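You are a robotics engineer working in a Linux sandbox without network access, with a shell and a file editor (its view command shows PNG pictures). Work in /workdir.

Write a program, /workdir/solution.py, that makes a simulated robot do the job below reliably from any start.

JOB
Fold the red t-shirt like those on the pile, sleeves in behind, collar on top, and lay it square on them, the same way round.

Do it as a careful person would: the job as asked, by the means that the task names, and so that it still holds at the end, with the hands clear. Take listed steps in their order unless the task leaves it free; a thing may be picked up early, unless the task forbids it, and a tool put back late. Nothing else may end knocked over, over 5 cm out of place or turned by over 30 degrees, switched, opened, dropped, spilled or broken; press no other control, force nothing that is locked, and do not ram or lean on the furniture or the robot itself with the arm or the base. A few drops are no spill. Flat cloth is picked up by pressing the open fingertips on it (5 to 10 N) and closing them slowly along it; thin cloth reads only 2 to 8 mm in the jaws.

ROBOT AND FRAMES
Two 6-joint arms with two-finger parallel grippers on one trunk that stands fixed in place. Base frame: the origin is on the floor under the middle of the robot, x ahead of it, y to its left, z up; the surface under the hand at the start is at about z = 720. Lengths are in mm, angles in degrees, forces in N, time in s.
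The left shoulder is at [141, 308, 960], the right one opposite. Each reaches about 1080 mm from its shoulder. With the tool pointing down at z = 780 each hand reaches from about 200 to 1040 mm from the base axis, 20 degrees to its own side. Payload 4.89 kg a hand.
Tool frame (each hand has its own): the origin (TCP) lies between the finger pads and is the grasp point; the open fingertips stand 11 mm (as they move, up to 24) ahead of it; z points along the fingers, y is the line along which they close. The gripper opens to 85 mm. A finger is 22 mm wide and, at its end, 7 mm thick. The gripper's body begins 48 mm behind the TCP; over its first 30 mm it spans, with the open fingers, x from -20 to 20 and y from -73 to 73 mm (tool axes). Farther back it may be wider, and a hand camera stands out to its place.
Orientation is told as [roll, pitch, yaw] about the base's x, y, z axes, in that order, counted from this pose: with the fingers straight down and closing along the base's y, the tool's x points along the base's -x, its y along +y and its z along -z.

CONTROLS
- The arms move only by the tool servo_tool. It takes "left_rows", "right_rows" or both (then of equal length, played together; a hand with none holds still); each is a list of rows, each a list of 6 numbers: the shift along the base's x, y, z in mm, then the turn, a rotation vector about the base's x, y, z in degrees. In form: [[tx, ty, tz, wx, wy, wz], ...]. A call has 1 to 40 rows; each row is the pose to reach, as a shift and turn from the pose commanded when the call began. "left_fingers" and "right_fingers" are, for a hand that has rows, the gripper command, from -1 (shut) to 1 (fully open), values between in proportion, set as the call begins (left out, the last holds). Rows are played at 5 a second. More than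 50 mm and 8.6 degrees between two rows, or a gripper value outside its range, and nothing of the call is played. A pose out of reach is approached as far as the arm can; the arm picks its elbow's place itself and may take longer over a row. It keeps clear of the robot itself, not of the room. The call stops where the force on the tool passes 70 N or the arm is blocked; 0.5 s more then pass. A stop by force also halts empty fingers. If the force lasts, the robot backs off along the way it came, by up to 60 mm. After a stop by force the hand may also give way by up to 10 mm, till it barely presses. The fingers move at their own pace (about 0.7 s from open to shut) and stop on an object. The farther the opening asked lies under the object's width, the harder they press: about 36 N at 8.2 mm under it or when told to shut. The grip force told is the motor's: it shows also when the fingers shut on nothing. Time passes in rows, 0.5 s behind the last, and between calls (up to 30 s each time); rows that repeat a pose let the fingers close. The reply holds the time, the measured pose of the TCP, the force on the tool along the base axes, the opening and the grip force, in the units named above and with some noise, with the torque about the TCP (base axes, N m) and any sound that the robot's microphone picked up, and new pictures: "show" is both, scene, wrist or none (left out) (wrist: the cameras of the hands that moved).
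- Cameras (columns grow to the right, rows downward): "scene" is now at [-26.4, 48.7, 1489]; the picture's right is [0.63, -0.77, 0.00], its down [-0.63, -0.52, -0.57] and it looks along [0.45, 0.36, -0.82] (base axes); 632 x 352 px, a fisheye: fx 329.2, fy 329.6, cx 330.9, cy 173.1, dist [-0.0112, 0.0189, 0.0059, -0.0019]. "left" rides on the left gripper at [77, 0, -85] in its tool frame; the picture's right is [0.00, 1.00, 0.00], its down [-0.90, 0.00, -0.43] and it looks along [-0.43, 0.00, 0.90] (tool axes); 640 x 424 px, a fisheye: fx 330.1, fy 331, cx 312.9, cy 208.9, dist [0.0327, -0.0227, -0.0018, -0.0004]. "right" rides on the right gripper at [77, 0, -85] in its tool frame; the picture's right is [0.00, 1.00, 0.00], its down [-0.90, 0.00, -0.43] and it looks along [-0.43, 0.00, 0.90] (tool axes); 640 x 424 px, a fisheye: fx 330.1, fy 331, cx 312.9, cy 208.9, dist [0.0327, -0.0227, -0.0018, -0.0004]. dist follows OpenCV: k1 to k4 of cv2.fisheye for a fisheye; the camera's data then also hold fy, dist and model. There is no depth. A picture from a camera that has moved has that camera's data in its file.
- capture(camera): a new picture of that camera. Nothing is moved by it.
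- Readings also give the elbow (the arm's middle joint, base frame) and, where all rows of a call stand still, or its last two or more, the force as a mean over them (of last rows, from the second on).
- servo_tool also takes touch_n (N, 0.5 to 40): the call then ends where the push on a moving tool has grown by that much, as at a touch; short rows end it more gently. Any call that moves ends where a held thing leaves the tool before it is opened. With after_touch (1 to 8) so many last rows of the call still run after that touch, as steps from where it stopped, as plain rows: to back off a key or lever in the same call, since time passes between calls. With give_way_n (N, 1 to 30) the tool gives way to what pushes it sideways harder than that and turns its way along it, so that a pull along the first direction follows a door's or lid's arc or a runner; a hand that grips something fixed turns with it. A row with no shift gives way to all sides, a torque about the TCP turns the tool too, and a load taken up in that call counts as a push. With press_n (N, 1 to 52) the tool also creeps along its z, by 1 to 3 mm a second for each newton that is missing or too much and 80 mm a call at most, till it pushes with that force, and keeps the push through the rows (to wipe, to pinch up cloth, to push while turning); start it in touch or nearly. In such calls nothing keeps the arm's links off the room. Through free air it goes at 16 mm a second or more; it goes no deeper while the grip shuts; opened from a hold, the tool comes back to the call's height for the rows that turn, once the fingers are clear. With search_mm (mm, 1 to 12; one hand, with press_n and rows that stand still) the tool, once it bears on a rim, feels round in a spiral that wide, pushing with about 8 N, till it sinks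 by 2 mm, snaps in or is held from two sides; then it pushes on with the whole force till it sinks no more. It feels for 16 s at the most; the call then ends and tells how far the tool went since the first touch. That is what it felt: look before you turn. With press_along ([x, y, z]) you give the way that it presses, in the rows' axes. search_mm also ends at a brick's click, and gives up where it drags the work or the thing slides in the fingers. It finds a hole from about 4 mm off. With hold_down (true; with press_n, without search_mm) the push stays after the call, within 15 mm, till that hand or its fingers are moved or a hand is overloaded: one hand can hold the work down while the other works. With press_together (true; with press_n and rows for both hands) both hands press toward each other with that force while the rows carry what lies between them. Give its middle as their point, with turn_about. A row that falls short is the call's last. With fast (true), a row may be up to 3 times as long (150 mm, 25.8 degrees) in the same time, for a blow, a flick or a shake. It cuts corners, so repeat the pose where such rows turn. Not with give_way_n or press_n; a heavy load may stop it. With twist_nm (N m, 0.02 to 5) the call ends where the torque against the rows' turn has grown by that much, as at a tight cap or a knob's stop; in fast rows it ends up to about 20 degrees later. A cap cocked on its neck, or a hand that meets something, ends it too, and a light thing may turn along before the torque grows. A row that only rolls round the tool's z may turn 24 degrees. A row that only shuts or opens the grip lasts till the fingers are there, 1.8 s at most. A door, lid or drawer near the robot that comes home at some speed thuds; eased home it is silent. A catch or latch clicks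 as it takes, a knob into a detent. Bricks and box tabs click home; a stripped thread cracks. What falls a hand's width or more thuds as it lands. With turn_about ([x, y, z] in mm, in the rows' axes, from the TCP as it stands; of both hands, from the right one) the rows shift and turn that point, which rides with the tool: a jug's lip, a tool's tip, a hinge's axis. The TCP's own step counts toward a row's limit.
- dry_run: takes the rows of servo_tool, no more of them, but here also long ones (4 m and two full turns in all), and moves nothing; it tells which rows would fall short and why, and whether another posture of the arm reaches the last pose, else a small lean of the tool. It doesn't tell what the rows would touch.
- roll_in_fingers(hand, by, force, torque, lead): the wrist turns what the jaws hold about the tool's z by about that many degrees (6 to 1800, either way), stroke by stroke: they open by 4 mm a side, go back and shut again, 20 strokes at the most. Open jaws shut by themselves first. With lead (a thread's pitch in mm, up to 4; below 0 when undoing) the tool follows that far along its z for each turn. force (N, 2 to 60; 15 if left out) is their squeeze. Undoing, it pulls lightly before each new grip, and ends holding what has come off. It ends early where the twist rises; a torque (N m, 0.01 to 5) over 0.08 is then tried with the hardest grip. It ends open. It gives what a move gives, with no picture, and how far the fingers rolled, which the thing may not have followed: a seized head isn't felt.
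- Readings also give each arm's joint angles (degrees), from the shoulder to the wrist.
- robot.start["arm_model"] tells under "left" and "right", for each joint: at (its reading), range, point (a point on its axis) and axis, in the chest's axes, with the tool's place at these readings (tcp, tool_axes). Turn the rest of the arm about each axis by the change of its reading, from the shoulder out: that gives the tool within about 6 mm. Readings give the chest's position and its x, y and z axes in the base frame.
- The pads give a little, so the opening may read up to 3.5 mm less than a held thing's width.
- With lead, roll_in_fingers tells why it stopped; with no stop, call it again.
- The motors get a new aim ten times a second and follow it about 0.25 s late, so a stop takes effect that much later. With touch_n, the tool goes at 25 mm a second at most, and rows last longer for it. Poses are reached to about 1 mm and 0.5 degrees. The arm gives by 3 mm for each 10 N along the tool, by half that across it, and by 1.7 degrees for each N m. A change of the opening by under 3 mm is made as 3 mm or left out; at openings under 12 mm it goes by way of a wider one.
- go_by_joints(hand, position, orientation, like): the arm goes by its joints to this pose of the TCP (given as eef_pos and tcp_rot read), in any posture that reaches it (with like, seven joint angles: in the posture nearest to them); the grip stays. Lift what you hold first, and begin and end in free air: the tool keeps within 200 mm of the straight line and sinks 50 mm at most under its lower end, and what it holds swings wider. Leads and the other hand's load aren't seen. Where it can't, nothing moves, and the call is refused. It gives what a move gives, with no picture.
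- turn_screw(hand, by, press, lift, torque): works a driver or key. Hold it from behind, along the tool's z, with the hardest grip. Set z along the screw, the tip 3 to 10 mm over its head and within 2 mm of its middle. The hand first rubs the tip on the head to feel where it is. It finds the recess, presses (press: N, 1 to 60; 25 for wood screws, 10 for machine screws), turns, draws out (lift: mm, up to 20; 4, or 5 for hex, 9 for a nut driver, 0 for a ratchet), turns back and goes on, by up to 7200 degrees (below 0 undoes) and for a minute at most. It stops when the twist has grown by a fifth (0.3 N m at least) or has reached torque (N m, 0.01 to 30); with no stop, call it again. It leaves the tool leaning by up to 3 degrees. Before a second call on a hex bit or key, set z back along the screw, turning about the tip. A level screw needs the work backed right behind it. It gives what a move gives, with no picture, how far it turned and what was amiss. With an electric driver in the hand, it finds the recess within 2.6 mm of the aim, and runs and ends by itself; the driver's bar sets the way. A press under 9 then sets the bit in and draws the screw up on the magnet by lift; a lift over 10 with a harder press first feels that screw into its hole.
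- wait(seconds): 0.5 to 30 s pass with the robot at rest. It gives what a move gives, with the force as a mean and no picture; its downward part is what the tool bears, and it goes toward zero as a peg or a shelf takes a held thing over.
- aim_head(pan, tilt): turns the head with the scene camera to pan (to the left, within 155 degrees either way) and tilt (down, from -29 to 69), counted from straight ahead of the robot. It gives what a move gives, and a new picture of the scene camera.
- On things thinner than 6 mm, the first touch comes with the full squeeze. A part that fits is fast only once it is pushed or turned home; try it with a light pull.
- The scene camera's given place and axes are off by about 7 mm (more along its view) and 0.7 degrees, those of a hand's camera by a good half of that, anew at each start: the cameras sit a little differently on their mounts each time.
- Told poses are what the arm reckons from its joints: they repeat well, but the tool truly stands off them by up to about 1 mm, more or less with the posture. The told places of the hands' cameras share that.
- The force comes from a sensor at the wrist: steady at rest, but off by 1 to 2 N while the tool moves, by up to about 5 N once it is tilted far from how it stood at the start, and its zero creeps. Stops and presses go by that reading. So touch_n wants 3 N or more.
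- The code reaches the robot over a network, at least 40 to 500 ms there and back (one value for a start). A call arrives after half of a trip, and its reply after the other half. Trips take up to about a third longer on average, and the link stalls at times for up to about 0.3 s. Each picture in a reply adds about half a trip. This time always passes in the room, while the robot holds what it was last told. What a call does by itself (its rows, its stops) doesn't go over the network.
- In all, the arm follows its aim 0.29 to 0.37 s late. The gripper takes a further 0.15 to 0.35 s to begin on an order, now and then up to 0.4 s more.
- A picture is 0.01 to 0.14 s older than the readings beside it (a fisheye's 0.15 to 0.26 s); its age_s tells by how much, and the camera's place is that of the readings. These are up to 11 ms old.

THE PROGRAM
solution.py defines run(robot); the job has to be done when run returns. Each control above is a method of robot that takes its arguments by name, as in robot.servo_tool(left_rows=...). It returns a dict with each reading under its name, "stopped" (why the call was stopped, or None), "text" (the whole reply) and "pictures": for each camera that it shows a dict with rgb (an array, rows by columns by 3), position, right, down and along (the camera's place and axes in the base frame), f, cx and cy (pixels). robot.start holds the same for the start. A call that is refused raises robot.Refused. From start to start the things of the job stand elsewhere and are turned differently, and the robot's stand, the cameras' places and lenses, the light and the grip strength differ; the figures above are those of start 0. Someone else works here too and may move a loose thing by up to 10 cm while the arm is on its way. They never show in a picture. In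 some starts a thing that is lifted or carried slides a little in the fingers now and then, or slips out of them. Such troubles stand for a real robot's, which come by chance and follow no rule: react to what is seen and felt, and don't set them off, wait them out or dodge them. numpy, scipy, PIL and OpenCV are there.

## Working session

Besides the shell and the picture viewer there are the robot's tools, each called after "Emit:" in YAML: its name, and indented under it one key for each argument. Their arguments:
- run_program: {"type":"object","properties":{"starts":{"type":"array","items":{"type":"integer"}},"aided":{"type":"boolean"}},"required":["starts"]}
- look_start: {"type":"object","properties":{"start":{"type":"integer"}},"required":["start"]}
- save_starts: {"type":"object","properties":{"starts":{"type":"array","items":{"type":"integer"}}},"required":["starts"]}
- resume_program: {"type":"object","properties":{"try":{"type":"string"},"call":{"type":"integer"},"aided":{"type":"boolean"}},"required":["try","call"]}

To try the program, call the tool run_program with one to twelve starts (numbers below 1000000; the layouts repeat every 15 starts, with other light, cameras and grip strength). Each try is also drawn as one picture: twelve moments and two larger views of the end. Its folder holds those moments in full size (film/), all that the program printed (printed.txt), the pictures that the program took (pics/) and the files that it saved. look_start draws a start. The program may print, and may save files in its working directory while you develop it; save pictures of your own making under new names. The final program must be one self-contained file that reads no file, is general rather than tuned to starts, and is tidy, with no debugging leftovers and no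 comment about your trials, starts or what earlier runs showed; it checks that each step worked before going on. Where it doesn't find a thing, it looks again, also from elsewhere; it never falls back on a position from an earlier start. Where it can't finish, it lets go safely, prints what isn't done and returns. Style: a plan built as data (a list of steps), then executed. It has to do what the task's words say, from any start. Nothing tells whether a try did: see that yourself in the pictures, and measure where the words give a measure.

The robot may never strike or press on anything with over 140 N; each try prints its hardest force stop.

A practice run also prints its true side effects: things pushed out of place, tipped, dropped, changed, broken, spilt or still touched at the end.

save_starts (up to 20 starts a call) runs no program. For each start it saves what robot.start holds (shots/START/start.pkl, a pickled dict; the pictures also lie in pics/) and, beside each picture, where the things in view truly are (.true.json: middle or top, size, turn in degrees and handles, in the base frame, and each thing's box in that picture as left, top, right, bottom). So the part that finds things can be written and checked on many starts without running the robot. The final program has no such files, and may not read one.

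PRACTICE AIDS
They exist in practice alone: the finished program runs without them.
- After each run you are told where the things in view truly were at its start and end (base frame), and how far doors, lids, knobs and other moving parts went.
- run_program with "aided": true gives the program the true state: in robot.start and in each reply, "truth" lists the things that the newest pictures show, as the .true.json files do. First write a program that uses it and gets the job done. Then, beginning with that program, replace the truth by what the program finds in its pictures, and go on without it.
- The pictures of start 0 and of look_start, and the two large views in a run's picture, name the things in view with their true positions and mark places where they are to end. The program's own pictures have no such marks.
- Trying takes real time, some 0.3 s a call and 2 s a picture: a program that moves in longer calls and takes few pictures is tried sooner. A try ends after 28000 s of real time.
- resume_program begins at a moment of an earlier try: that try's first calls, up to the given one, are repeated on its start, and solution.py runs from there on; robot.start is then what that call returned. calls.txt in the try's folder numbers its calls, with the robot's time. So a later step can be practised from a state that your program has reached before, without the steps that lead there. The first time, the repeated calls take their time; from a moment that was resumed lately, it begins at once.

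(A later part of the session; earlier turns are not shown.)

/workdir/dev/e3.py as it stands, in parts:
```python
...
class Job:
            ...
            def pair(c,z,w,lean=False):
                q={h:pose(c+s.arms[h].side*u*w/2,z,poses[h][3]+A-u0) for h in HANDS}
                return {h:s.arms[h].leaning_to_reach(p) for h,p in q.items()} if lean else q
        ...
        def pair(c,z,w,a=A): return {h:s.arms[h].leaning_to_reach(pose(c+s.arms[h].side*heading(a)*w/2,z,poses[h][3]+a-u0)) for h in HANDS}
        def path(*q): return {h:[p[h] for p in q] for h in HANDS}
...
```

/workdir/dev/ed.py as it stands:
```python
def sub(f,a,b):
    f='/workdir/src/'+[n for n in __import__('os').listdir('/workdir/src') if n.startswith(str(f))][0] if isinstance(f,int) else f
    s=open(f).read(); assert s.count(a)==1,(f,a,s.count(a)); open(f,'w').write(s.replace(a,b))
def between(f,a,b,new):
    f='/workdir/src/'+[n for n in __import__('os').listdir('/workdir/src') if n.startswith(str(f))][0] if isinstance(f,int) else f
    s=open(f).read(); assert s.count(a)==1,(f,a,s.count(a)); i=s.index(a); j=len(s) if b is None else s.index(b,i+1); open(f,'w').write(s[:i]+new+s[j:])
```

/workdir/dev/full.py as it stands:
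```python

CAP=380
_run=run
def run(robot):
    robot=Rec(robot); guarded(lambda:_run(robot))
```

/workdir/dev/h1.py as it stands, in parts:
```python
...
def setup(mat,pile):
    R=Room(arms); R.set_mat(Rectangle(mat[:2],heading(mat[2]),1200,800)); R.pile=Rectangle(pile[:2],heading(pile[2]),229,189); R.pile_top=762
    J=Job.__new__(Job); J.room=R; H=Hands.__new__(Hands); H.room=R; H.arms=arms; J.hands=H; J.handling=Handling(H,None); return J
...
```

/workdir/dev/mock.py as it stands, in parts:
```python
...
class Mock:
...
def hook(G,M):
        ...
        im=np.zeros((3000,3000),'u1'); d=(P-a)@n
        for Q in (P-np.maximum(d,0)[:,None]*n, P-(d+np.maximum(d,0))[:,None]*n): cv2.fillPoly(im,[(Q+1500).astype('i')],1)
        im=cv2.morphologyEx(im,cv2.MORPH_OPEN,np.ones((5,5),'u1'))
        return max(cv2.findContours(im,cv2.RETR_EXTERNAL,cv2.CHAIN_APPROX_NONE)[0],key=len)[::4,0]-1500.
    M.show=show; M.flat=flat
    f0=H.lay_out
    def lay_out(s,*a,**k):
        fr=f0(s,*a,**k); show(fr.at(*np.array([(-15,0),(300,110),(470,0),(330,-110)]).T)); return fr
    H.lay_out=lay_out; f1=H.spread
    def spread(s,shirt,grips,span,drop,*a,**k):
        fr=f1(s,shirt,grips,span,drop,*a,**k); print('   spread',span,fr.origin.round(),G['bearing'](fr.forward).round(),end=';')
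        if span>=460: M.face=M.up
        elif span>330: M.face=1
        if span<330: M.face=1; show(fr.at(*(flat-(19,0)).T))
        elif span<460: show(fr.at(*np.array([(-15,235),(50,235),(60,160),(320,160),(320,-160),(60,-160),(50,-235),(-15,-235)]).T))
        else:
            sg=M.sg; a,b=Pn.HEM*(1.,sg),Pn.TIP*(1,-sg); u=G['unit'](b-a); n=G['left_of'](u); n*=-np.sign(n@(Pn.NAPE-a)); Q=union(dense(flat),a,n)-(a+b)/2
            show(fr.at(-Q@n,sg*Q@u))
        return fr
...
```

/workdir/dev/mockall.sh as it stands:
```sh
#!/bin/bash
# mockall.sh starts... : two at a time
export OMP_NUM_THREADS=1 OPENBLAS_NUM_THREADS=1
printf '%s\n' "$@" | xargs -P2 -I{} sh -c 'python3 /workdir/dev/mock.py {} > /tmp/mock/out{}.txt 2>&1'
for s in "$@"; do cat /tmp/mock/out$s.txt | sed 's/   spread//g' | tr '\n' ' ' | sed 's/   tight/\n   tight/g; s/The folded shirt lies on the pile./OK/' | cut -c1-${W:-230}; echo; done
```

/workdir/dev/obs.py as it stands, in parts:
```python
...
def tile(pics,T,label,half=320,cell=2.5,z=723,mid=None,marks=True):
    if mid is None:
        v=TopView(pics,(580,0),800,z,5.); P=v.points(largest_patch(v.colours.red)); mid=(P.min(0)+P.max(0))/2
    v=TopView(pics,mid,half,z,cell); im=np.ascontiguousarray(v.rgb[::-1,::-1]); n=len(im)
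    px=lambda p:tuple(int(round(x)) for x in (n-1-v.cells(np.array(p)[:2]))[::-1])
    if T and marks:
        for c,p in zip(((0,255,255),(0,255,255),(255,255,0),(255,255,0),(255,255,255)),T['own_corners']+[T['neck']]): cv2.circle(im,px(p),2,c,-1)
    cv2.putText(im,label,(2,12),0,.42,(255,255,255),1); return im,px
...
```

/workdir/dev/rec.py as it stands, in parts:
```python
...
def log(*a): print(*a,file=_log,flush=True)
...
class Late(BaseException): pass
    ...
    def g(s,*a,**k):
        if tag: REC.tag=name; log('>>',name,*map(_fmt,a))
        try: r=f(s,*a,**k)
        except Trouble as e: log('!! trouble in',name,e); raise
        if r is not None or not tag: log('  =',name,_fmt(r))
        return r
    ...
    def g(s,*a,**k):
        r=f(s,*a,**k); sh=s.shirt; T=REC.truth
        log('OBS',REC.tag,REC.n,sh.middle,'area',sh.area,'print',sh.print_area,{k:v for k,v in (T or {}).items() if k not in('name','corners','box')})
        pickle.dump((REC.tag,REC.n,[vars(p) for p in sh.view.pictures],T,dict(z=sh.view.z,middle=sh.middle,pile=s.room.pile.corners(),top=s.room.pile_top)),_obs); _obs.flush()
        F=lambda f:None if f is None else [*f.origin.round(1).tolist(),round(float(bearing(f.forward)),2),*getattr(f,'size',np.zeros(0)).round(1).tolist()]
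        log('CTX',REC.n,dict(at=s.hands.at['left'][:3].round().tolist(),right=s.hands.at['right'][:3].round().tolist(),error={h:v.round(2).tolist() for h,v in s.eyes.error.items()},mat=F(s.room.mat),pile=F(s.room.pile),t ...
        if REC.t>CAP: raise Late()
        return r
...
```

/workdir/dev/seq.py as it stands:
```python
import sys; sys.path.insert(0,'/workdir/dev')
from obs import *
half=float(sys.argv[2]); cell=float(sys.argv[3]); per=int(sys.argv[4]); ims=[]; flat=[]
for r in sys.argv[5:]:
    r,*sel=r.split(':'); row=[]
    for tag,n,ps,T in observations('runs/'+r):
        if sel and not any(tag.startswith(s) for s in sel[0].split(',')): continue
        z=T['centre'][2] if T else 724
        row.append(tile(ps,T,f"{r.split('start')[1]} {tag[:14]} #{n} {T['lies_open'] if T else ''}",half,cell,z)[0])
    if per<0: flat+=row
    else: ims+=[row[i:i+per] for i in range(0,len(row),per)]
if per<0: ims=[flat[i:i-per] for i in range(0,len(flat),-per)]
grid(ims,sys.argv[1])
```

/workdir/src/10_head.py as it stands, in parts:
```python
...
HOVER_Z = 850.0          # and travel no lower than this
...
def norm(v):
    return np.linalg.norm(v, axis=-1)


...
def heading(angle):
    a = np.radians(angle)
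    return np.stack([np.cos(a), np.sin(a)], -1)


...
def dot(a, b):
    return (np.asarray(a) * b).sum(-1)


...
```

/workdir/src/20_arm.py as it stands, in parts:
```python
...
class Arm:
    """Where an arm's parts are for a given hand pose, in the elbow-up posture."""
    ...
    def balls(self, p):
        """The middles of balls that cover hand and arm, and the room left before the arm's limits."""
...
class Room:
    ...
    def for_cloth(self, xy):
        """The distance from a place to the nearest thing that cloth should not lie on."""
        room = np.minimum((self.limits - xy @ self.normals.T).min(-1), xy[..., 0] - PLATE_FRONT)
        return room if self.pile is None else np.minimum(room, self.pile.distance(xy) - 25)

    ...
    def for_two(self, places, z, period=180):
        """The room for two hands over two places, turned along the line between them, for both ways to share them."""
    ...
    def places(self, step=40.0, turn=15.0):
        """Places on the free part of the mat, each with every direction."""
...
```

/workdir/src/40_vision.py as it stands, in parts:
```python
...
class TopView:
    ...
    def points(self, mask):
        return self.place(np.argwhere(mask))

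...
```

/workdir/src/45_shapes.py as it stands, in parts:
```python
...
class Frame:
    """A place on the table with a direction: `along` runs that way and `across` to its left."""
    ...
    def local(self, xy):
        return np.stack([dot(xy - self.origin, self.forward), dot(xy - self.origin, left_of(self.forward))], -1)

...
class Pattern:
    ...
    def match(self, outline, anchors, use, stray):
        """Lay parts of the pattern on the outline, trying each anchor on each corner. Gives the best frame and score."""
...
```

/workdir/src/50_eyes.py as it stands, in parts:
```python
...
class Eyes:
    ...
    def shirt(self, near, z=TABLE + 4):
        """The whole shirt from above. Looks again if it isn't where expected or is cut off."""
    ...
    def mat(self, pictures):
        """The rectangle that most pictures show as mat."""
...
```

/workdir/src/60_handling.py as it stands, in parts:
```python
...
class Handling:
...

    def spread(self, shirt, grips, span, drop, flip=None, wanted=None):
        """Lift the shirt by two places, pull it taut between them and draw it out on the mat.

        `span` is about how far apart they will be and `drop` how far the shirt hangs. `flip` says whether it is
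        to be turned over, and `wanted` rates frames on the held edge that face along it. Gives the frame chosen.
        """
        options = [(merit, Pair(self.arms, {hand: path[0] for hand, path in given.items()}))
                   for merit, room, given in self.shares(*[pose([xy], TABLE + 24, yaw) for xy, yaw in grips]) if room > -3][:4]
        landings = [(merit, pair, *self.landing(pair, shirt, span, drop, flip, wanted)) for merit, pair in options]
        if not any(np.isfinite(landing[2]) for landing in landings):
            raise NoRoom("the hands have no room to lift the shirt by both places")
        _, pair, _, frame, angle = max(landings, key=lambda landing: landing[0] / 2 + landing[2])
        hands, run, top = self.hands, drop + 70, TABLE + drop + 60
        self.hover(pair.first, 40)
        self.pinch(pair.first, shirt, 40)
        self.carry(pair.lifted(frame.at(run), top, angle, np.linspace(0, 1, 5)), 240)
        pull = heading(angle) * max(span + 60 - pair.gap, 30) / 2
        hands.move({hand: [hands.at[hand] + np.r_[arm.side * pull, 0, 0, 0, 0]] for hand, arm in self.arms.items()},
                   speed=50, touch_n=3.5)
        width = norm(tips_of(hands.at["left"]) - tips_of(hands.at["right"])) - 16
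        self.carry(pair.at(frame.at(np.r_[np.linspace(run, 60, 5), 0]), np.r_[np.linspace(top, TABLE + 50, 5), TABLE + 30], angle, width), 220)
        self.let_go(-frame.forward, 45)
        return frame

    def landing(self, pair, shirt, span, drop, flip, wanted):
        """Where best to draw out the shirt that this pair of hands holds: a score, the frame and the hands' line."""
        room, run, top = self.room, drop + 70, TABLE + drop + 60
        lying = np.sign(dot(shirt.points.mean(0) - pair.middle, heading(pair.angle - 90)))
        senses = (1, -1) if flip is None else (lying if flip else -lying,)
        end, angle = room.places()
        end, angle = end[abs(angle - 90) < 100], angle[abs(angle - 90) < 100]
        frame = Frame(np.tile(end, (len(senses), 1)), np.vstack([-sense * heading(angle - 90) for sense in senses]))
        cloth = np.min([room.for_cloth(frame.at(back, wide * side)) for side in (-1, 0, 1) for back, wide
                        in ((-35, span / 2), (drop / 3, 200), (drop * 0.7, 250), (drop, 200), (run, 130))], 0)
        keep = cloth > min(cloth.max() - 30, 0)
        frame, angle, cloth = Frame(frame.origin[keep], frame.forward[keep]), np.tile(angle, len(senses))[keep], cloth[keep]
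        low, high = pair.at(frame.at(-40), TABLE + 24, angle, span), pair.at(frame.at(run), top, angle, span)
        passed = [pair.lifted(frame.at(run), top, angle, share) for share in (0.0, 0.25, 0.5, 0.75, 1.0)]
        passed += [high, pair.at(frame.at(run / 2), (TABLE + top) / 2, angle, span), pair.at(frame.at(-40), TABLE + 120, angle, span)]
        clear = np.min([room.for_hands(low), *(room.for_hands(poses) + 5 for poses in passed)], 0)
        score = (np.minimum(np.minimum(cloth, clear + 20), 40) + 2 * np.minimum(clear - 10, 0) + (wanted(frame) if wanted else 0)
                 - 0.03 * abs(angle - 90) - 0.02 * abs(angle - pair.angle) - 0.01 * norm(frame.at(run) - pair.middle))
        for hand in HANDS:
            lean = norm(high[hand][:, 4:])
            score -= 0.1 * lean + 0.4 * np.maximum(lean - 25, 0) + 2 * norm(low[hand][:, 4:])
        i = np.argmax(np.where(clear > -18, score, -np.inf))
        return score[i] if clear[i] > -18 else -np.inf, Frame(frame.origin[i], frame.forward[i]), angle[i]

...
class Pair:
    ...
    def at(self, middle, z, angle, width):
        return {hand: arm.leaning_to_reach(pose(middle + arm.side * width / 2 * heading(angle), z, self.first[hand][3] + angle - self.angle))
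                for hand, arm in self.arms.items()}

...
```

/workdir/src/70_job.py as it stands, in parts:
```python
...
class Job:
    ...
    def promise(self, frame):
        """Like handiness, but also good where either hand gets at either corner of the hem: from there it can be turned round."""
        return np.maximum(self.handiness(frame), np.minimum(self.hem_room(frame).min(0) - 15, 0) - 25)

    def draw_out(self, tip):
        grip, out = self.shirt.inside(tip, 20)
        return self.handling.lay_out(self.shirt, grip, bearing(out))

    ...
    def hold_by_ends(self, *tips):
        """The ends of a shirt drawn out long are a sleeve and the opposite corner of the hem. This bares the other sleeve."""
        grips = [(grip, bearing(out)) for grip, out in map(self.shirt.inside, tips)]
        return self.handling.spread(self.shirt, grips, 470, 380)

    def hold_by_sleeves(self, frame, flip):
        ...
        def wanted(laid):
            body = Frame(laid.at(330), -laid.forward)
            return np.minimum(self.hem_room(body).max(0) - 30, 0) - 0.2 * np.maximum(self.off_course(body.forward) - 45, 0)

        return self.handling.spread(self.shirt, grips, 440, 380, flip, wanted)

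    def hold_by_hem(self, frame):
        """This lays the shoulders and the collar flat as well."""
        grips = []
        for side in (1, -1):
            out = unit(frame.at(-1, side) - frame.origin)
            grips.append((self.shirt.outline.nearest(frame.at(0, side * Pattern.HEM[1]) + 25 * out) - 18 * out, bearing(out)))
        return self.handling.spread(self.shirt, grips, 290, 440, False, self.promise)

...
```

```bash
cd /workdir && python3 - <<'E'
import sys; sys.path.insert(0,'dev')
from ed import *
between(60,"        lying = np.sign(dot(shirt.points","        cloth = np.min([room.for_cloth(frame.at(back, wide * side))","""        lying = np.sign(dot(shirt.points.mean(0) - pair.middle, heading(pair.angle - 90)))
        end, angle = room.places()
        end, angle = end[abs(angle - 90) < 100], angle[abs(angle - 90) < 100]
        flipped = np.repeat([False, True], len(end))
        end, angle = np.tile(end, (2, 1)), np.tile(angle, 2)
        frame = Frame(end, heading(angle - 90 * lying + 180 * flipped + (0 if lying else 90)))
""")
sub(60," + (0 if lying else 90)))","))")
sub(60,"lying = np.sign(dot(shirt.points.mean(0) - pair.middle, heading(pair.angle - 90)))","lying = np.copysign(1, dot(shirt.points.mean(0) - pair.middle, heading(pair.angle - 90)))")
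sub(60,"""        keep = cloth > min(cloth.max() - 30, 0)
        frame, angle, cloth = Frame(frame.origin[keep], frame.forward[keep]), np.tile(angle, len(senses))[keep], cloth[keep]
""","""        keep = (cloth > min(cloth.max() - 30, -15)) & np.isfinite(np.where(flipped, flip, 0))
        frame, angle, cloth, flipped = Frame(end[keep], frame.forward[keep]), angle[keep], cloth[keep], flipped[keep]
""")
sub(60,"""        score = (np.minimum(np.minimum(cloth, clear + 20), 40) + 2 * np.minimum(clear - 10, 0) + (wanted(frame) if wanted else 0)
""","""        score = (np.minimum(np.minimum(cloth, clear + 20), 40) + 2 * np.minimum(clear - 10, 0) + wanted(frame) + np.where(flipped, flip, 0)
""")
sub(60,"def spread(self, shirt, grips, span, drop, flip=None, wanted=None):","def spread(self, shirt, grips, span, drop, flip, wanted):")
sub(60,"""`flip` says whether it is
        to be turned over, and `wanted` rates""","""`flip` is what turning it
        over is worth, and `wanted` rates""")
sub(70,"""        return self.handling.spread(self.shirt, grips, 470, 380)
""","""        return self.handling.spread(self.shirt, grips, 470, 350, 0, lambda laid: np.minimum(self.room.for_two(
            [laid.at(150, 220), laid.at(150, -220)], HOVER_Z).max(0) - 50, 0) + self.whim(laid))
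""")
sub(70,"""- 45, 0)

        return self.handling.spread(self.shirt, grips, 440, 380, flip, wanted)""","""- 45, 0) + self.whim(laid)

        return self.handling.spread(self.shirt, grips, 440, 350, 100 if flip else -100, wanted)""")
sub(70,"290, 440, False, self.promise)","290, 440, -np.inf, lambda laid: self.promise(laid) + self.whim(laid))")
sub(70,"""    def draw_out(self""","""    def whim(self, frame):
        \"\"\"A liking for some direction, which grows with the moves made, so that the same moves don't repeat for ever.\"\"\"
        return min(4 * max(len(self.moves) - 7, 0), 30) * dot(frame.forward, heading(137.5 * len(self.moves)))

    def draw_out(self""")
sub('dev/mock.py',"elif span>330: M.face=1\n","elif span>330: M.face^=int((shirt.points.mean(0)-(grips[0][0]+grips[1][0])/2)@G['left_of'](grips[0][0]-grips[1][0])*(fr.forward@G['left_of'](M.held[0]-M.held[1]))*np.sign((s.took[0]-s.took[1])@(grips[0][0]-grips[1][0]))<0)\n")
sub('dev/mock.py',"if span<330: M.face=1; show","if span<330: show")
sub('dev/mock.py',"    H.lay_out=lay_out; f1=H.spread\n","""    H.lay_out=lay_out; f1=H.spread; f9=H.let_go
    def let_go(s,*a):
        if len(s.taken)==2: s.took=[s.taken[h][:2] for h in ('left','right')]; M.held=[s.hands.at[h][:2] for h in ('left','right')]
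        return f9(s,*a)
    H.let_go=let_go
""")
sub('dev/mock.py',"fr=f0(s,*a,**k); show","fr=f0(s,*a,**k); M.face=0; show")
E
python3 dev/build.py dev/full.py && W=250 dev/mockall.sh 11 26 41 56 30 40 1 34 36 12 38 32| grep -v '^$'
```

```text
start 11  470 [ 367. -378.] 15.0; 440 [ 367. -418.] 15.0; 290 [ 647. -418.] 135.0;
   tight -18 137 fold_side row 7 9 gap -8 [ 6 15] [(175, 43), (204, 211)] [[272, -280, 817, -44, 0, 0], [533, -537, 817, -45, 0, 0]] OK t 220.8    one-handed cpu 15 
start 26  470 [ 367. -378.] 15.0; 440 [ 327. -378.] -0.0; 290 [ 647. -418.] 135.0;
   tight -18 137 fold_side row 7 9 gap -8 [ 6 15] [(175, 43), (204, 211)] [[272, -280, 817, -45, 0, 0], [533, -537, 817, -45, 0, 0]] OK t 220.8    one-handed cpu 14 
start 41  470 [ 367. -378.] 15.0;
   tight -20 84 hold_by_sleeves row 13 14 gap -10 [ 7 13] [(126, 308), (80, 308)] [[267, -196, 1130, -180, 0, 0], [267, -640, 1130, 14, 0, 0]] 
   tight -17 88 hold_by_sleeves row 0 3 gap -7 [ 7 13] [(132, 308), (86, 308)] [[267, -189, 1130, -180, 0, 0], [267, -647, 1130, 14, 0, 0]]  440 [ 687. -418.] 180.0; 290 [ 327. -298.] 30.0;OK t 241.6    one-handed cpu 14 
start 56  470 [ 367. -378.] 15.0; 440 [ 687. -498.] 165.0; 290 [ 327. -298.] 30.0;OK t 240.4    one-handed cpu 12 
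start 30  470 [793. 325.] 165.0; 440 [393. 365.] -15.0; 290 [793. 205.] 180.0; 290 [793. 205.] 180.0; 290 [793. 205.] 180.0;OK t 269.2    one-handed cpu 28 
start 40  470 [800. 158.] 180.0; 440 [400. 118.] 0.0;
   tight -23 109 hold_by_hem row 3 4 gap -13 [13  5] [(95, 451), (39, 396)] [[672, 455, 1220, -30, 0, 0], [340, 358, 1218, 60, 9, 22]]  290 [640. -82.] 105.0; 290 [400.  78.] 15.0;OK t 207.8    two-handed cpu 19 
start 1 
   tight -12 65 hold_by_ends row 4 22 gap -2 [14  7] [(196, 341), (160, 117)] [[672, 98, 900, -23, 0, 0], [309, 264, 900, -21, 0, 0]]  470 [711. 140.] -150.0; 440 [751. 140.] -165.0; 290 [351.  60.] 0.0;OK t 192.2    two-handed cpu 17 
start 34  470 [821. 159.] 180.0; 440 [421. 199.] -15.0;
   tight -25 110 hold_by_hem row 3 4 gap -15 [14  1] [(197, 398), (47, 397)] [[513, 486, 1220, -15, 0, 0], [217, 311, 1219, 75, 3, 12]]  290 [621. -41.] 120.0; 290 [381.  39.] 15.0;OK t 211.2    two-handed cpu 19 
start 36  470 [791. 230.] 180.0; 440 [391. 310.] 0.0; 290 [791. 150.] 165.0; 290 [791. 150.] 165.0; 290 [791. 150.] 165.0;OK t 262.8    one-handed cpu 21 
start 12  470 [410. 281.] 0.0; 440 [450. 361.] -15.0; 290 [850. 201.] 180.0; 290 [850. 201.] 180.0; 290 [850. 201.] 180.0;OK t 266.2    one-handed cpu 23 
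start 38  470 [ 376. -320.] 15.0; 440 [ 656. -240.] -165.0; 290 [336. -40.] -30.0;OK t 221.8    one-handed cpu 15 
start 32  470 [ 680. -153.] -165.0; 440 [ 440. -313.] 45.0;
   tight -17 111 hold_by_hem row 3 4 gap -7 [ 2 14] [(48, 397), (186, 398)] [[237, -305, 1219, -75, 3, -12], [533, -479, 1220, 15, 0, 0]]  290 [640.  47.] -120.0;
   tight -17 134 hold_by_hem row 3 4 gap -7 [ 2 14] [(48, 397), (186, 398)] [[237, -305, 1219, -75, 3, -12], [533, -479, 1220, 15, 0, 0]]  290 [640.  47.] -120.0;
   tight -17 157 hold_by_hem row 3 4 gap -7 [ 2 14] [(48, 397), (186, 398)] [[237, -305, 1219, -75, 3, -12], [532, -479, 1220, 15, 0, 0]]  290 [640.  47.] -120.0;
   tight -12 211 turn_onto_pile row 4 5 gap -2 [6 7] [(204, 213), (93, 281)] [[514, -79, 808, -30, 0, 0], [633, -148, 808, 150, 0, 0]] 
   tight -12 213 turn_onto_pile row 0 1 gap -2 [6 7] [(204, 213), (93, 261)] [[514, -79, 762, -30, 0, 0], [633, -148, 762, 150, 0, 0]] 
   tight -13 214 turn_onto_pile row 1 6 gap -3 [6 7] [(204, 213), (93, 261)] [[514, -79, 753, -30, 0, 0], [633, -148, 762, 150, 0, 0]] 
   tight -13 216 turn_onto_pile row 3 6 gap -3 [6 7] [(204, 149), (93, 187)] [[514, -79, 734, -30, 0, 0], [633, -148, 744, 150, 0, 0]] 
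   tight -12 218 turn_onto_pile row 0 1 gap -2 [6 7] [(204, 178), (93, 178)] [[514, -79, 741, -30, 0, 0], [633, -148, 741, 150, 0, 0]] OK t 271.2    one-handed cpu 21 
```

Emit:
run_program:
  starts: [0,1,2,3,4,6,7,8,9,11,12,14]
  aided: true

```text
start 0: the program ran to its end; ended at 387 s after 187 calls; force stops 0; side effects: none; picture: runs/015_start0/film.png
truly, at the start (base frame, mm): red t-shirt middle [660.0, 274.0, 746.0], its own corners (two of the hem, then the upper outer ends) [[677.0, 266.0, 721.0], [648.0, 326.0, 721.0], [628.0, 364.0, 725.0], [721.0, 196.0, 721.0]], the middle of its top edge [668.0, 389.0, 721.0], 24% lying open; folded teal t-shirt middle [822.0, -91.0, 751.0], turned -85.0 degrees; folded yellow t-shirt middle [823.0, -85.0, 730.0], turned -87.0 degrees
truly, at the end (base frame, mm): red t-shirt middle [842.0, -85.0, 778.0], its own corners (two of the hem, then the upper outer ends) [[945.0, -62.0, 759.0], [927.0, -114.0, 763.0], [930.0, -99.0, 776.0], [934.0, -4.0, 732.0]], the middle of its top edge [918.0, -94.0, 768.0], 27% lying open
late
t 386.4

start 1: the program ran to its end; ended at 328 s after 164 calls; force stops 0; side effects: none; picture: runs/015_start1/film.png
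truly, at the start (base frame, mm): red t-shirt middle [614.0, 126.0, 746.0], its own corners (two of the hem, then the upper outer ends) [[633.0, 125.0, 721.0], [583.0, 169.0, 721.0], [551.0, 197.0, 725.0], [699.0, 76.0, 721.0]], the middle of its top edge [578.0, 235.0, 721.0], 24% lying open; folded teal t-shirt middle [580.0, -341.0, 751.0], turned -96.0 degrees; folded yellow t-shirt middle [579.0, -342.0, 730.0], turned -98.0 degrees
truly, at the end (base frame, mm): red t-shirt middle [563.0, -343.0, 777.0], its own corners (two of the hem, then the upper outer ends) [[632.0, -295.0, 778.0], [638.0, -428.0, 773.0], [615.0, -341.0, 771.0], [607.0, -301.0, 768.0]], the middle of its top edge [676.0, -354.0, 763.0], 31% lying open
The folded shirt lies on the pile.
t 327.8

start 2: the program ran to its end; ended at 384 s after 186 calls; force stops 0; side effects: none; picture: runs/015_start2/film.png
truly, at the start (base frame, mm): red t-shirt middle [587.0, -317.0, 746.0], its own corners (two of the hem, then the upper outer ends) [[601.0, -330.0, 721.0], [589.0, -264.0, 721.0], [581.0, -223.0, 725.0], [624.0, -409.0, 721.0]], the middle of its top edge [626.0, -209.0, 721.0], 24% lying open; folded teal t-shirt middle [384.0, -684.0, 751.0], turned -145.0 degrees; folded yellow t-shirt middle [382.0, -683.0, 730.0], turned -147.0 degrees
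truly, at the end (base frame, mm): red t-shirt middle [692.0, -272.0, 726.0], its own corners (two of the hem, then the upper outer ends) [[490.0, -131.0, 722.0], [503.0, -445.0, 727.0], [780.0, -501.0, 724.0], [765.0, -41.0, 736.0]], the middle of its top edge [681.0, -267.0, 726.0], 69% lying open
late
t 383.3

start 3: the program ran to its end; ended at 382 s after 197 calls; force stops 0; side effects: none; picture: runs/015_start3/film.png
truly, at the start (base frame, mm): red t-shirt middle [680.0, 63.0, 746.0], its own corners (two of the hem, then the upper outer ends) [[696.0, 53.0, 721.0], [674.0, 116.0, 721.0], [659.0, 155.0, 725.0], [731.0, -22.0, 721.0]], the middle of its top edge [701.0, 176.0, 721.0], 24% lying open; folded teal t-shirt middle [609.0, -300.0, 751.0], turned -92.0 degrees; folded yellow t-shirt middle [607.0, -299.0, 730.0], turned -94.0 degrees
truly, at the end (base frame, mm): red t-shirt middle [463.0, 153.0, 726.0], its own corners (two of the hem, then the upper outer ends) [[357.0, -18.0, 736.0], [499.0, 70.0, 737.0], [428.0, 411.0, 732.0], [657.0, 19.0, 725.0]], the middle of its top edge [602.0, 270.0, 722.0], 66% lying open
late
t 381.7

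start 4: the program ran to its end; ended at 400 s after 191 calls; force stops 0; side effects: none; picture: runs/015_start4/film.png
truly, at the start (base frame, mm): red t-shirt middle [610.0, 98.0, 746.0], its own corners (two of the hem, then the upper outer ends) [[629.0, 94.0, 721.0], [587.0, 146.0, 721.0], [560.0, 179.0, 725.0], [686.0, 34.0, 721.0]], the middle of its top edge [594.0, 212.0, 721.0], 24% lying open; folded teal t-shirt middle [598.0, -295.0, 751.0], turned -78.0 degrees; folded yellow t-shirt middle [597.0, -286.0, 730.0], turned -80.0 degrees
truly, at the end (base frame, mm): red t-shirt middle [487.0, 84.0, 727.0], its own corners (two of the hem, then the upper outer ends) [[420.0, -172.0, 731.0], [359.0, 69.0, 729.0], [350.0, 322.0, 730.0], [704.0, -13.0, 723.0]], the middle of its top edge [590.0, 215.0, 722.0], 67% lying open
late
t 399.7

start 6: the program ran to its end; ended at 241 s after 128 calls; force stops 0; side effects: none; picture: runs/015_start6/film.png
truly, at the start (base frame, mm): red t-shirt middle [659.0, 150.0, 746.0], its own corners (two of the hem, then the upper outer ends) [[677.0, 144.0, 721.0], [641.0, 200.0, 721.0], [618.0, 235.0, 725.0], [728.0, 79.0, 721.0]], the middle of its top edge [654.0, 265.0, 721.0], 24% lying open; folded teal t-shirt middle [719.0, -170.0, 751.0], turned -105.0 degrees; folded yellow t-shirt middle [717.0, -168.0, 730.0], turned -107.0 degrees
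truly, at the end (base frame, mm): red t-shirt middle [711.0, -167.0, 772.0], its own corners (two of the hem, then the upper outer ends) [[841.0, -91.0, 760.0], [791.0, -276.0, 773.0], [764.0, -179.0, 768.0], [742.0, -181.0, 766.0]], the middle of its top edge [816.0, -196.0, 769.0], 31% lying open
The folded shirt lies on the pile.
t 240.3

start 7: the program ran to its end; ended at 244 s after 126 calls; force stops 0; side effects: none; picture: runs/015_start7/film.png
truly, at the start (base frame, mm): red t-shirt middle [665.0, 156.0, 746.0], its own corners (two of the hem, then the upper outer ends) [[680.0, 144.0, 721.0], [667.0, 210.0, 721.0], [659.0, 251.0, 725.0], [703.0, 65.0, 721.0]], the middle of its top edge [704.0, 265.0, 721.0], 24% lying open; folded teal t-shirt middle [587.0, -323.0, 751.0], turned -115.0 degrees; folded yellow t-shirt middle [585.0, -314.0, 730.0], turned -118.0 degrees
truly, at the end (base frame, mm): red t-shirt middle [575.0, -318.0, 773.0], its own corners (two of the hem, then the upper outer ends) [[685.0, -305.0, 769.0], [629.0, -423.0, 769.0], [625.0, -319.0, 784.0], [623.0, -340.0, 772.0]], the middle of its top edge [678.0, -371.0, 763.0], 32% lying open
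The folded shirt lies on the pile.
t 243.5

start 8: the program ran to its end; ended at 392 s after 194 calls; force stops 0; side effects: none; picture: runs/015_start8/film.png
truly, at the start (base frame, mm): red t-shirt middle [440.0, -408.0, 746.0], its own corners (two of the hem, then the upper outer ends) [[452.0, -423.0, 721.0], [454.0, -356.0, 721.0], [454.0, -314.0, 725.0], [457.0, -505.0, 721.0]], the middle of its top edge [501.0, -310.0, 721.0], 24% lying open
truly, at the end (base frame, mm): red t-shirt middle [400.0, -381.0, 726.0], its own corners (two of the hem, then the upper outer ends) [[557.0, -195.0, 722.0], [628.0, -491.0, 731.0], [377.0, -625.0, 722.0], [255.0, -175.0, 739.0]], the middle of its top edge [404.0, -374.0, 726.0], 68% lying open
late
t 392.2

start 9: the program ran to its end; ended at 277 s after 124 calls; force stops 0; side effects: none; picture: runs/015_start9/film.png
truly, at the start (base frame, mm): red t-shirt middle [622.0, 74.0, 746.0], its own corners (two of the hem, then the upper outer ends) [[640.0, 70.0, 721.0], [597.0, 122.0, 721.0], [570.0, 154.0, 725.0], [699.0, 13.0, 721.0]], the middle of its top edge [602.0, 187.0, 721.0], 24% lying open; folded teal t-shirt middle [692.0, -231.0, 751.0], turned -80.0 degrees; folded yellow t-shirt middle [692.0, -222.0, 730.0], turned -83.0 degrees
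truly, at the end (base frame, mm): red t-shirt middle [679.0, -231.0, 773.0], its own corners (two of the hem, then the upper outer ends) [[761.0, -102.0, 752.0], [801.0, -289.0, 771.0], [729.0, -212.0, 779.0], [719.0, -219.0, 766.0]], the middle of its top edge [787.0, -214.0, 766.0], 31% lying open
The folded shirt lies on the pile.
t 276.3

start 11: the program ran to its end; ended at 393 s after 192 calls; force stops 0; side effects: none; picture: runs/015_start11/film.png
truly, at the start (base frame, mm): red t-shirt middle [566.0, -467.0, 746.0], its own corners (two of the hem, then the upper outer ends) [[573.0, -485.0, 721.0], [595.0, -422.0, 721.0], [609.0, -382.0, 725.0], [552.0, -565.0, 721.0]], the middle of its top edge [655.0, -393.0, 721.0], 24% lying open; folded teal t-shirt middle [173.0, -756.0, 751.0], turned -111.0 degrees; folded yellow t-shirt middle [172.0, -753.0, 730.0], turned -113.0 degrees
truly, at the end (base frame, mm): red t-shirt middle [513.0, -279.0, 725.0], its own corners (two of the hem, then the upper outer ends) [[790.0, -344.0, 730.0], [546.0, -537.0, 731.0], [303.0, -309.0, 721.0], [566.0, -128.0, 721.0]], the middle of its top edge [382.0, -135.0, 722.0], 89% lying open
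late
t 392.5

start 12: the program ran to its end; ended at 411 s after 184 calls; force stops 0; side effects: none; picture: runs/015_start12/film.png
truly, at the start (base frame, mm): red t-shirt middle [749.0, 181.0, 746.0], its own corners (two of the hem, then the upper outer ends) [[768.0, 180.0, 721.0], [717.0, 224.0, 721.0], [685.0, 251.0, 725.0], [835.0, 133.0, 721.0]], the middle of its top edge [711.0, 289.0, 721.0], 24% lying open; folded teal t-shirt middle [799.0, -127.0, 751.0], turned -55.0 degrees; folded yellow t-shirt middle [794.0, -129.0, 730.0], turned -58.0 degrees
truly, at the end (base frame, mm): red t-shirt middle [637.0, 230.0, 725.0], its own corners (two of the hem, then the upper outer ends) [[857.0, 52.0, 730.0], [867.0, 360.0, 725.0], [540.0, 388.0, 722.0], [557.0, 61.0, 724.0]], the middle of its top edge [442.0, 244.0, 722.0], 89% lying open
late
t 410.7

start 14: the program ran to its end; ended at 395 s after 190 calls; force stops 0; side effects: none; picture: runs/015_start14/film.png
truly, at the start (base frame, mm): red t-shirt middle [609.0, 49.0, 746.0], its own corners (two of the hem, then the upper outer ends) [[626.0, 40.0, 721.0], [600.0, 101.0, 721.0], [583.0, 140.0, 725.0], [664.0, -33.0, 721.0]], the middle of its top edge [625.0, 163.0, 721.0], 24% lying open; folded teal t-shirt middle [718.0, -277.0, 751.0], turned -57.0 degrees; folded yellow t-shirt middle [713.0, -279.0, 730.0], turned -60.0 degrees
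truly, at the end (base frame, mm): red t-shirt middle [701.0, -285.0, 778.0], its own corners (two of the hem, then the upper outer ends) [[730.0, -222.0, 768.0], [824.0, -298.0, 768.0], [728.0, -253.0, 795.0], [731.0, -237.0, 775.0]], the middle of its top edge [797.0, -226.0, 763.0], 31% lying open
late
t 394.4
```

```bash
cd /workdir && cat > dev/sm.py <<'E'
import sys,re
for r in sys.argv[1:]:
    L=open(f'/workdir/runs/{r}/log.txt').read().split('\n'); out=[]; t=0
    for l in L:
        m=re.match(r'#\d+ \[(\d+)\] t=([\d.]+)',l)
        if m: t=float(m.group(2))
        if l.startswith('>> '): out.append(l.split()[1].replace('hold_by_','').replace('_onto_pile','').replace('draw_out','draw').replace('fold_side','side'))
        elif l.startswith('OBS'): m=re.search(r"'lies_open': ([\d.]+)",l); out[-1]+=f"#{l.split()[2]}"+(f"({float(m.group(1))*100:.0f})" if m else '')
        elif l.startswith('!!'):
            s='!'+' '.join(l.split()[4:])[:44]+'!'
            if not out[-1].startswith(s): out.append(s)
        elif 'has_moved True' in l: out.append('MOVED')
        elif ' STOP ' in l: out.append('STOP['+l.split(' STOP ')[1][:70]+']')
    print(r.split('start')[1],f't={t:.0f}:',' '.join(out)); print()
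E
python3 dev/sm.py 015_start{0,1,2,3,4,6,7,8,9,11,12,14}
```

```text
0 t=386: survey#26(24) draw#36(43) ends#53(59) draw#63(47) ends#78(57) sleeves#92(68) hem#106(90) hem#120(88) hem#134(89) side#146(73) side#158(58) stack fold !the hands have no room for this fold! turn#172(29)#183(27)

1 t=328: survey#26(24) draw#36(42) ends !an arm did not get where it was sent!#46(42) draw#56(34) draw#66(44) draw#76(41) ends#90(64) sleeves#107(71) hem#122(89) side#134(76) side#146(57) stack fold#161(31) inspect

2 t=383: survey#26(24) draw#36(54) ends STOP[stopped in row 8 (left hand): the arm was blocked; the commanded pose ] !an arm did not get where it was sent!#42(54) draw#52(39) ends#69(52) sleeves#86(44) draw#96(37) ends#113(65) sleeves#130(66) draw#140(44) ends !the hands have no room to lift the shirt by !#145(44) draw#155(40) ends#172(64) sleeves#186(69)

3 t=382: survey#27(24) draw#37(43) ends !an arm did not get where it was sent!#47(43) draw#57(40) draw#68(47) ends#85(59) sleeves#102(68) hem#116(89) sleeves#133(72) hem MOVED !the shirt has been moved!#141(72) hem MOVED !the shirt has been moved!#149(72) draw#159(39) draw#169(33) draw#180(45) ends#197(66)

4 t=400: survey#26(24) draw#36(47) ends !an arm did not get where it was sent!#46(47) draw#56(36) ends#73(70) sleeves#93(70) hem#107(87) hem#121(85) draw#131(52) ends !the hands have no room to lift the shirt by !#136(52) draw#147(49) ends#164(55) draw#174(37) ends#191(67)

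6 t=240: survey#26(24) draw#36(44) ends#53(68) sleeves#70(66) hem#84(91) side#98(75) side#110(57) stack fold#125(31) inspect

7 t=244: survey#26(24) draw#36(47) ends#53(58) sleeves#70(67) hem#84(87) side#96(73) side#108(56) stack fold#123(32) inspect

8 t=392: survey#27(24) draw#37(47) ends#54(66) sleeves STOP[stopped in row 2 (left hand): the arm was blocked (arm near the other ]#71(71) draw#81(33) ends#98(41) draw#108(28) draw#118(42) ends !the hands have no room to lift the shirt by !#123(42) draw#133(43) ends#150(51) draw#160(49) ends#177(61) sleeves#194(68)

9 t=276: survey#26(24) draw#36(46) ends#53(56) sleeves#67(64) hem#81(89) side#94(75) side#106(55) stack fold#121(31) inspect

11 t=392: survey#27(24) draw#37(41) ends#54(60) sleeves#71(66) draw#81(44) sleeves !a move with the shirt was stopped, or the sh!#98(22) draw#108(33) draw#118(48) ends !the hands have no room to lift the shirt by !#123(48) draw#133(37) draw#143(43) ends#160(58) sleeves#178(70) hem#192(89)

12 t=411: survey#26(24) draw#36(42) ends#53(64) sleeves#70(91) hem#84(88) hem#98(87) hem#112(84) draw#122(41) ends#139(57) sleeves#156(90) hem#170(90) hem#184(89)

14 t=394: survey#26(24) draw#36(45) ends !an arm did not get where it was sent!#46(45) draw#60(28) draw#70(37) ends#87(55) sleeves#104(65) hem#118(90) sleeves#135(63) hem#149(93) side#161(72) side#173(57) stack fold#187(31)
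```

```bash
cd /workdir && for s in 1 2 3 4 14; do echo "== $s"; grep -B6 -m1 "did not get where" runs/015_start$s/log.txt | cut -c1-330; done; python3 dev/seq.py view/a.png 190 0.9 -3 015_start{1,6,7,9,14}:fold_onto 015_start0:turn
```

```text
== 1
  = find_sleeve (F([302.8 -11.2] 74.8) 0.58 -1)
>> hold_by_ends [265.2 433.6] [544.2  77. ]
#37 [316] t=66.3 n=5 left=-0.06  |l 488 462 1220.2 r 0 0 5 F -0 -0 -0 w40.5
#38 [320] t=69.5 n=9 right=-0.06  |r 277 420 810.8 r -0 0 -44 F 0 0 0 w40.0
#39 [323] t=72.1 n=9 left=-0.06  |l 536 109 851.7 r 0 0 -52 F 0 0 1 w40.5
      left hand out of reach, approached as far as the arm can: row 9 (row 9: the arm would meet the other arm; short by 44.0 mm and 2.0 degrees)
!! trouble in hold_by_ends an arm did not get where it was sent
== 2
CTX 36 {'at': [551.0, 43.0, 1220.0], 'right': [529.0, -160.0, 1220.0], 'error': {'left': [-8.52, 0.74], 'right': [3.98, -1.82]}, 'mat': [480.6, -350.7, 45.41, 1204.1, 809.5], 'pile': [381.4, -682.2, -54.85, 226.8, 187.5], 'top': 762.2001462161293, 'near': [584.0, -8.0], 'z': 725.0, 'frame': None, 'laid': [640.6, 129.3, -105.0], 
  = find_hem (F([516.  162.3] -72.1) 0.25)
  = find_sleeve (F([313.6   5.3] -6.8) 0.58 1)
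>> hold_by_ends [646.3 216.4] [ 471.7 -207. ]
#37 [340] t=72.1 n=8 left=-0.06 right=-0.06 STOP stopped in row 8 (left hand): the arm was blocked; the commanded pose is now the measured one |l 643 196 827.1 r -1 -0 -94 F -0 -0 0 w39.6 |r 480 -191 824.0 r 0 0 62 F 0 -0 0 w40.0
      the left forearm leant on something, up to 32 N / stops so far: 1
!! trouble in hold_by_ends an arm did not get where it was sent
== 3
  = find_sleeve (F([214.7  28.9] 36.9) 0.65 1)
>> hold_by_ends [310.3 403.6] [569.2  41.9]
#38 [319] t=65.1 n=5 left=-0.06  |l 487 467 1219.6 r -0 0 6 F 0 -0 1 w40.0
#39 [323] t=68.0 n=8 right=-0.06  |r 321 390 811.1 r -0 -0 -50 F 0 0 1 w40.0
#40 [326] t=70.5 n=9 left=-0.06  |l 567 111 891.9 r 0 0 -46 F -1 0 0 w40.0
      left hand out of reach, approached as far as the arm can: row 8 (row 8: the arm would meet the other arm; short by 33.0 mm and 3.0 degrees)
!! trouble in hold_by_ends an arm did not get where it was sent
== 4
  = find_sleeve (F([234.3  59.7] 36.0) 0.63 1)
>> hold_by_ends [271.1 446.9] [548.7  73.5]
#37 [327] t=66.8 n=5 left=-0.06  |l 488 465 1220.2 r -0 0 6 F 0 0 -0 w40.3
#38 [332] t=70.0 n=9 right=-0.06  |r 284 434 810.2 r -0 -0 -42 F -1 0 0 w40.3
#39 [335] t=72.6 n=9 left=-0.06  |l 542 105 850.8 r -0 0 -55 F 0 0 -0 w40.3
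      left hand out of reach, approached as far as the arm can: row 9 (row 9: the arm would meet the other arm; short by 43.0 mm and 2.0 degrees)
!! trouble in hold_by_ends an arm did not get where it was sent
== 14
  = find_sleeve (F([277.3  23.7] 89.3) 0.62 -1)
>> hold_by_ends [260.  433.3] [542.2  68.4]
#37 [330] t=71.0 n=5 left=-0.06  |l 487 465 1220.1 r 0 0 6 F -1 0 -0 w40.3
#38 [334] t=74.5 n=9 right=-0.06  |r 276 426 811.1 r -1 -0 -22 F 0 -0 0 w40.0
#39 [337] t=77.1 n=9 left=-0.06  |l 536 99 849.0 r 0 0 -56 F 0 1 0 w40.3
      left hand out of reach, approached as far as the arm can: row 9 (row 9: the arm would meet the other arm; short by 40.0 mm and 2.0 degrees)
!! trouble in hold_by_ends an arm did not get where it was sent
```

View /workdir/view/a.png

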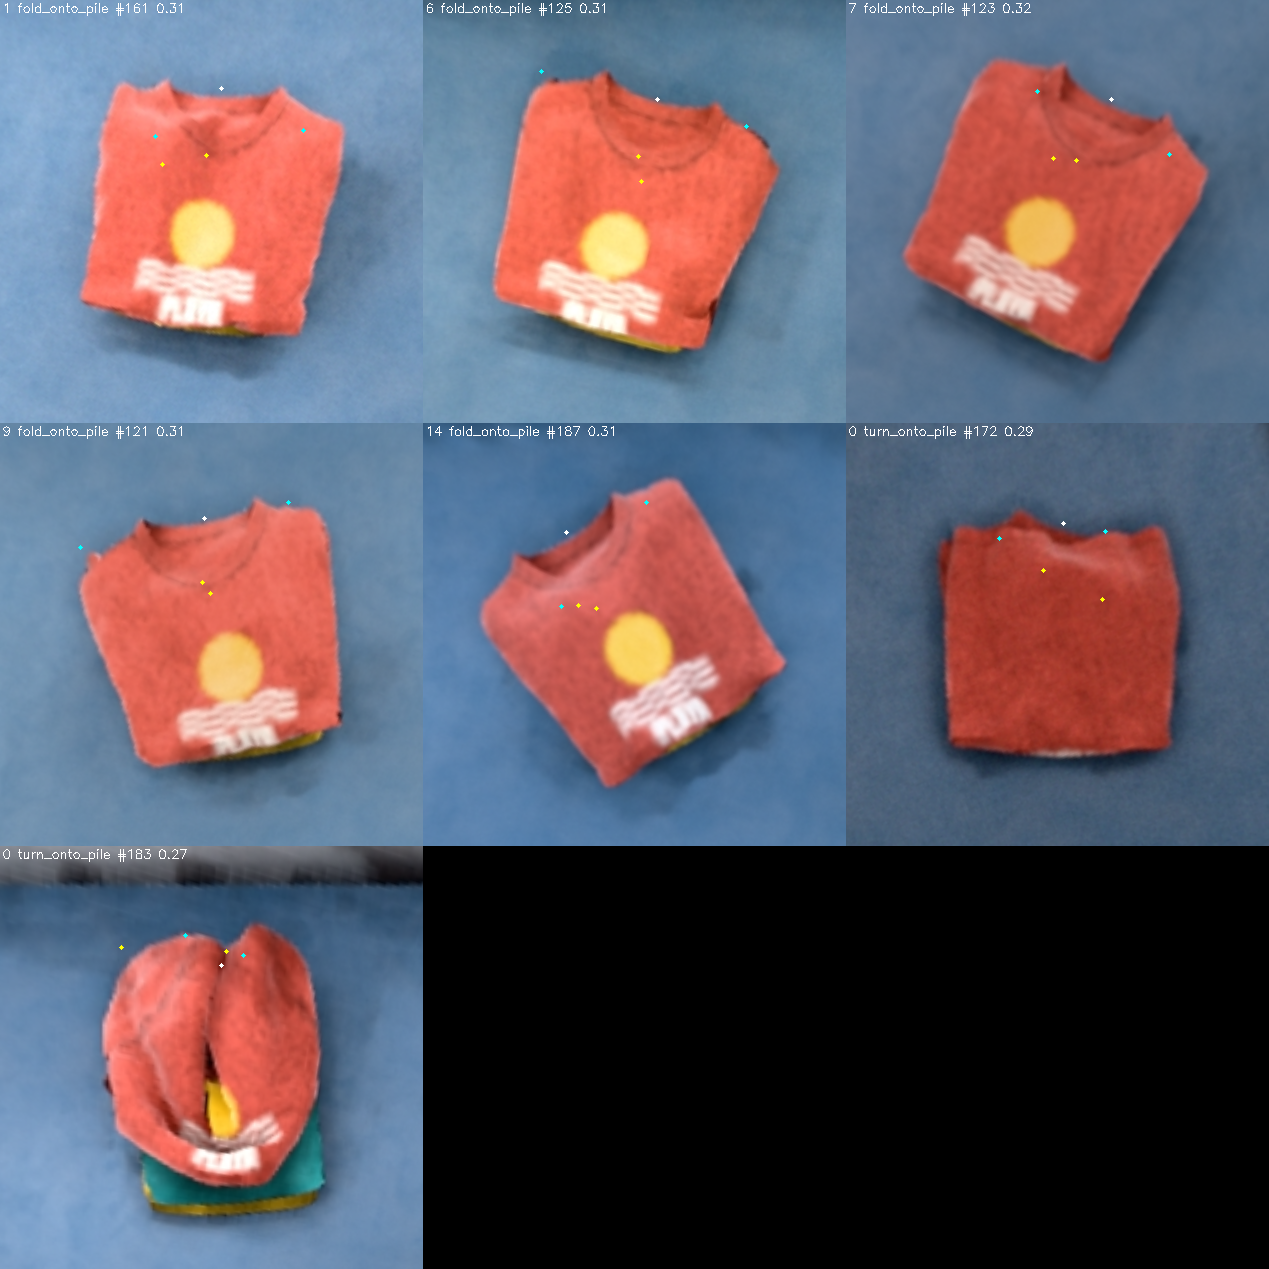

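```bash
cd /workdir && grep -h -B2 -A1 "STOP\|out of reach\|leant" runs/015_start{8,11,0,12,9,6,7}/log.txt | grep -v "stops so far: 1$" | cut -c1-300 | head -30; cat > dev/h2.py <<'E'
exec(open('/workdir/dev/h1.py').read().split("if __name__")[0])
def show(l,r):
    L,R=arms['left'].balls(np.array(l,float))[0],arms['right'].balls(np.array(r,float))[0]; g=norm(L[:,None]-R)-Arm.RADII[:,None]-Arm.RADII
    o=np.argsort(g.ravel())[:3]; print([(tuple(map(int,np.unravel_index(i,g.shape))),round(g.ravel()[i])) for i in o])
    s=np.linspace(0,1,40)[:,None]; seg=lambda B,a,b:B[a]+s*(B[b]-B[a]); N={'fore':(8,12),'up':(13,16),'w1':(7,8),'tool':(3,6),'w2':(6,7)}
    print('   ',sorted((round(norm(seg(L,*N[a])[:,None]-seg(R,*N[b])).min()),a,b) for a in N for b in N)[:3])
show([536,109,851.7,-52,0,0],[277,420,811,-44,0,0]); show([567,111,892,-46,0,0],[321,390,811,-50,0,0]); show([542,105,851,-55,0,0],[284,434,810,-42,0,0]); show([536,99,849,-56,0,0],[276,426,811,-22,0,0])
J=setup((480.6,-350.7,45.4),(381,-682,-55)); B=arms['left'].balls(np.array([643,196,827.,-94,0,0]))[0]; print(np.c_[B,J.room.mat.local(B[:,:2])].round()[5:12])
E
python3 dev/h2.py
```

```text
#61 [702] t=113.4 n=1 left=-1.0 right=-1.0  |l 300 -55 749.0 r 0 0 -127 F 2 -1 3 w4.0 |r 654 -308 746.1 r -0 0 59 F -2 0 5 w3.6
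#62 [745] t=116.9 n=14   |l 195 -141 1130.4 r -0 0 -166 F 1 -1 -0 w4.0 |r 317 -545 1129.4 r 0 0 21 F -0 1 -0 w3.2
      right hand out of reach, approached as far as the arm can: row 14 (row 14: the arm would meet the other arm; short by 14.0 mm and 1.0 degrees)
#63 [756] t=117.9 n=4 touch_n=3.5 STOP stopped in row 2 (left hand): the arm was blocked (arm near the other arm); the commanded pose is now the measured one |l 195 -140 1130.0 r -0 0 -166 F 0 -0 -0 w4.0 |r 318 -546 1129.2 r -0 0 21 F -0 1 -0 w3.2
--
#88 [1062] t=171.0 n=1 left=-1.0 right=-1.0  |l 368 -334 748.4 r 0 -0 -140 F 0 1 4 w1.9 |r 519 -752 748.0 r 0 0 24 F -1 1 6 w2.7
#89 [1093] t=174.7 n=11   |l 276 -212 1128.7 r -0 0 -159 F 0 -1 -0 w1.9 |r 310 -652 1128.8 r -0 -0 7 F -0 1 -1 w2.7
      left hand out of reach, approached as far as the arm can: row 11 (row 11: the arm would meet the other arm; short by 15.0 mm and 2.0 degrees) / right hand out of reach, approached as far as the arm can: row 11 (row 11: the arm would meet the other arm; short by 47.0 mm and 3.0 degrees)
!! trouble in hold_by_sleeves a move with the shirt was stopped, or the shirt slipped
#90 [1101] t=175.9 n=15   |l 279 -215 1124.2 r -0 0 -159 F 0 -1 -0 w1.9 |r 330 -662 1106.9 r 0 -0 9 F -0 0 -0 w2.7
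      left hand out of reach, approached as far as the arm can: row 2 (row 2: the arm would meet the other arm; short by 20.0 mm and 1.0 degrees)
#91 [1125] t=178.4 n=6 left=0.18  |l 279 -215 1124.2 r -0 0 -159 F -0 -1 0 w50.0
--
#64 [713] t=122.3 n=8 right=-0.06  |r 554 330 810.9 r 3 -3 13 F -0 -1 0 w40.0
#65 [717] t=126.0 n=8 left=-0.06  |l 921 529 823.8 r -0 0 27 F 0 -0 0 w40.0
      left hand out of reach, approached as far as the arm can: row 8 (row 8: the arm would meet the other arm; short by 13.0 mm and 0.0 degrees)
  = has_moved False
[((9, 8), 29), ((7, 9), 33), ((8, 8), 37)]
    [(117, 'fore', 'fore'), (117, 'fore', 'w1'), (127, 'w1', 'fore')]
[((7, 9), 35), ((7, 8), 50), ((8, 8), 51)]
    [(128, 'w1', 'fore'), (128, 'w2', 'fore'), (132, 'w1', 'w1')]
[((9, 8), 27), ((8, 8), 39), ((7, 9), 41)]
    [(116, 'fore', 'fore'), (116, 'fore', 'w1'), (133, 'w1', 'fore')]
[((9, 8), 27), ((7, 9), 40), ((8, 8), 41)]
    [(117, 'fore', 'fore'), (117, 'fore', 'w1'), (134, 'w1', 'fore')]
[[ 643.  196. 1002.  503.  268.]
 [ 643.  196. 1079.  503.  268.]
 [ 544.  211. 1069.  445.  349.]
 [ 564.  343. 1069.  553.  428.]
 [ 491.  355. 1134.  510.  488.]
 [ 418.  366. 1198.  466.  547.]
 [ 345.  377. 1262.  423.  607.]]
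```

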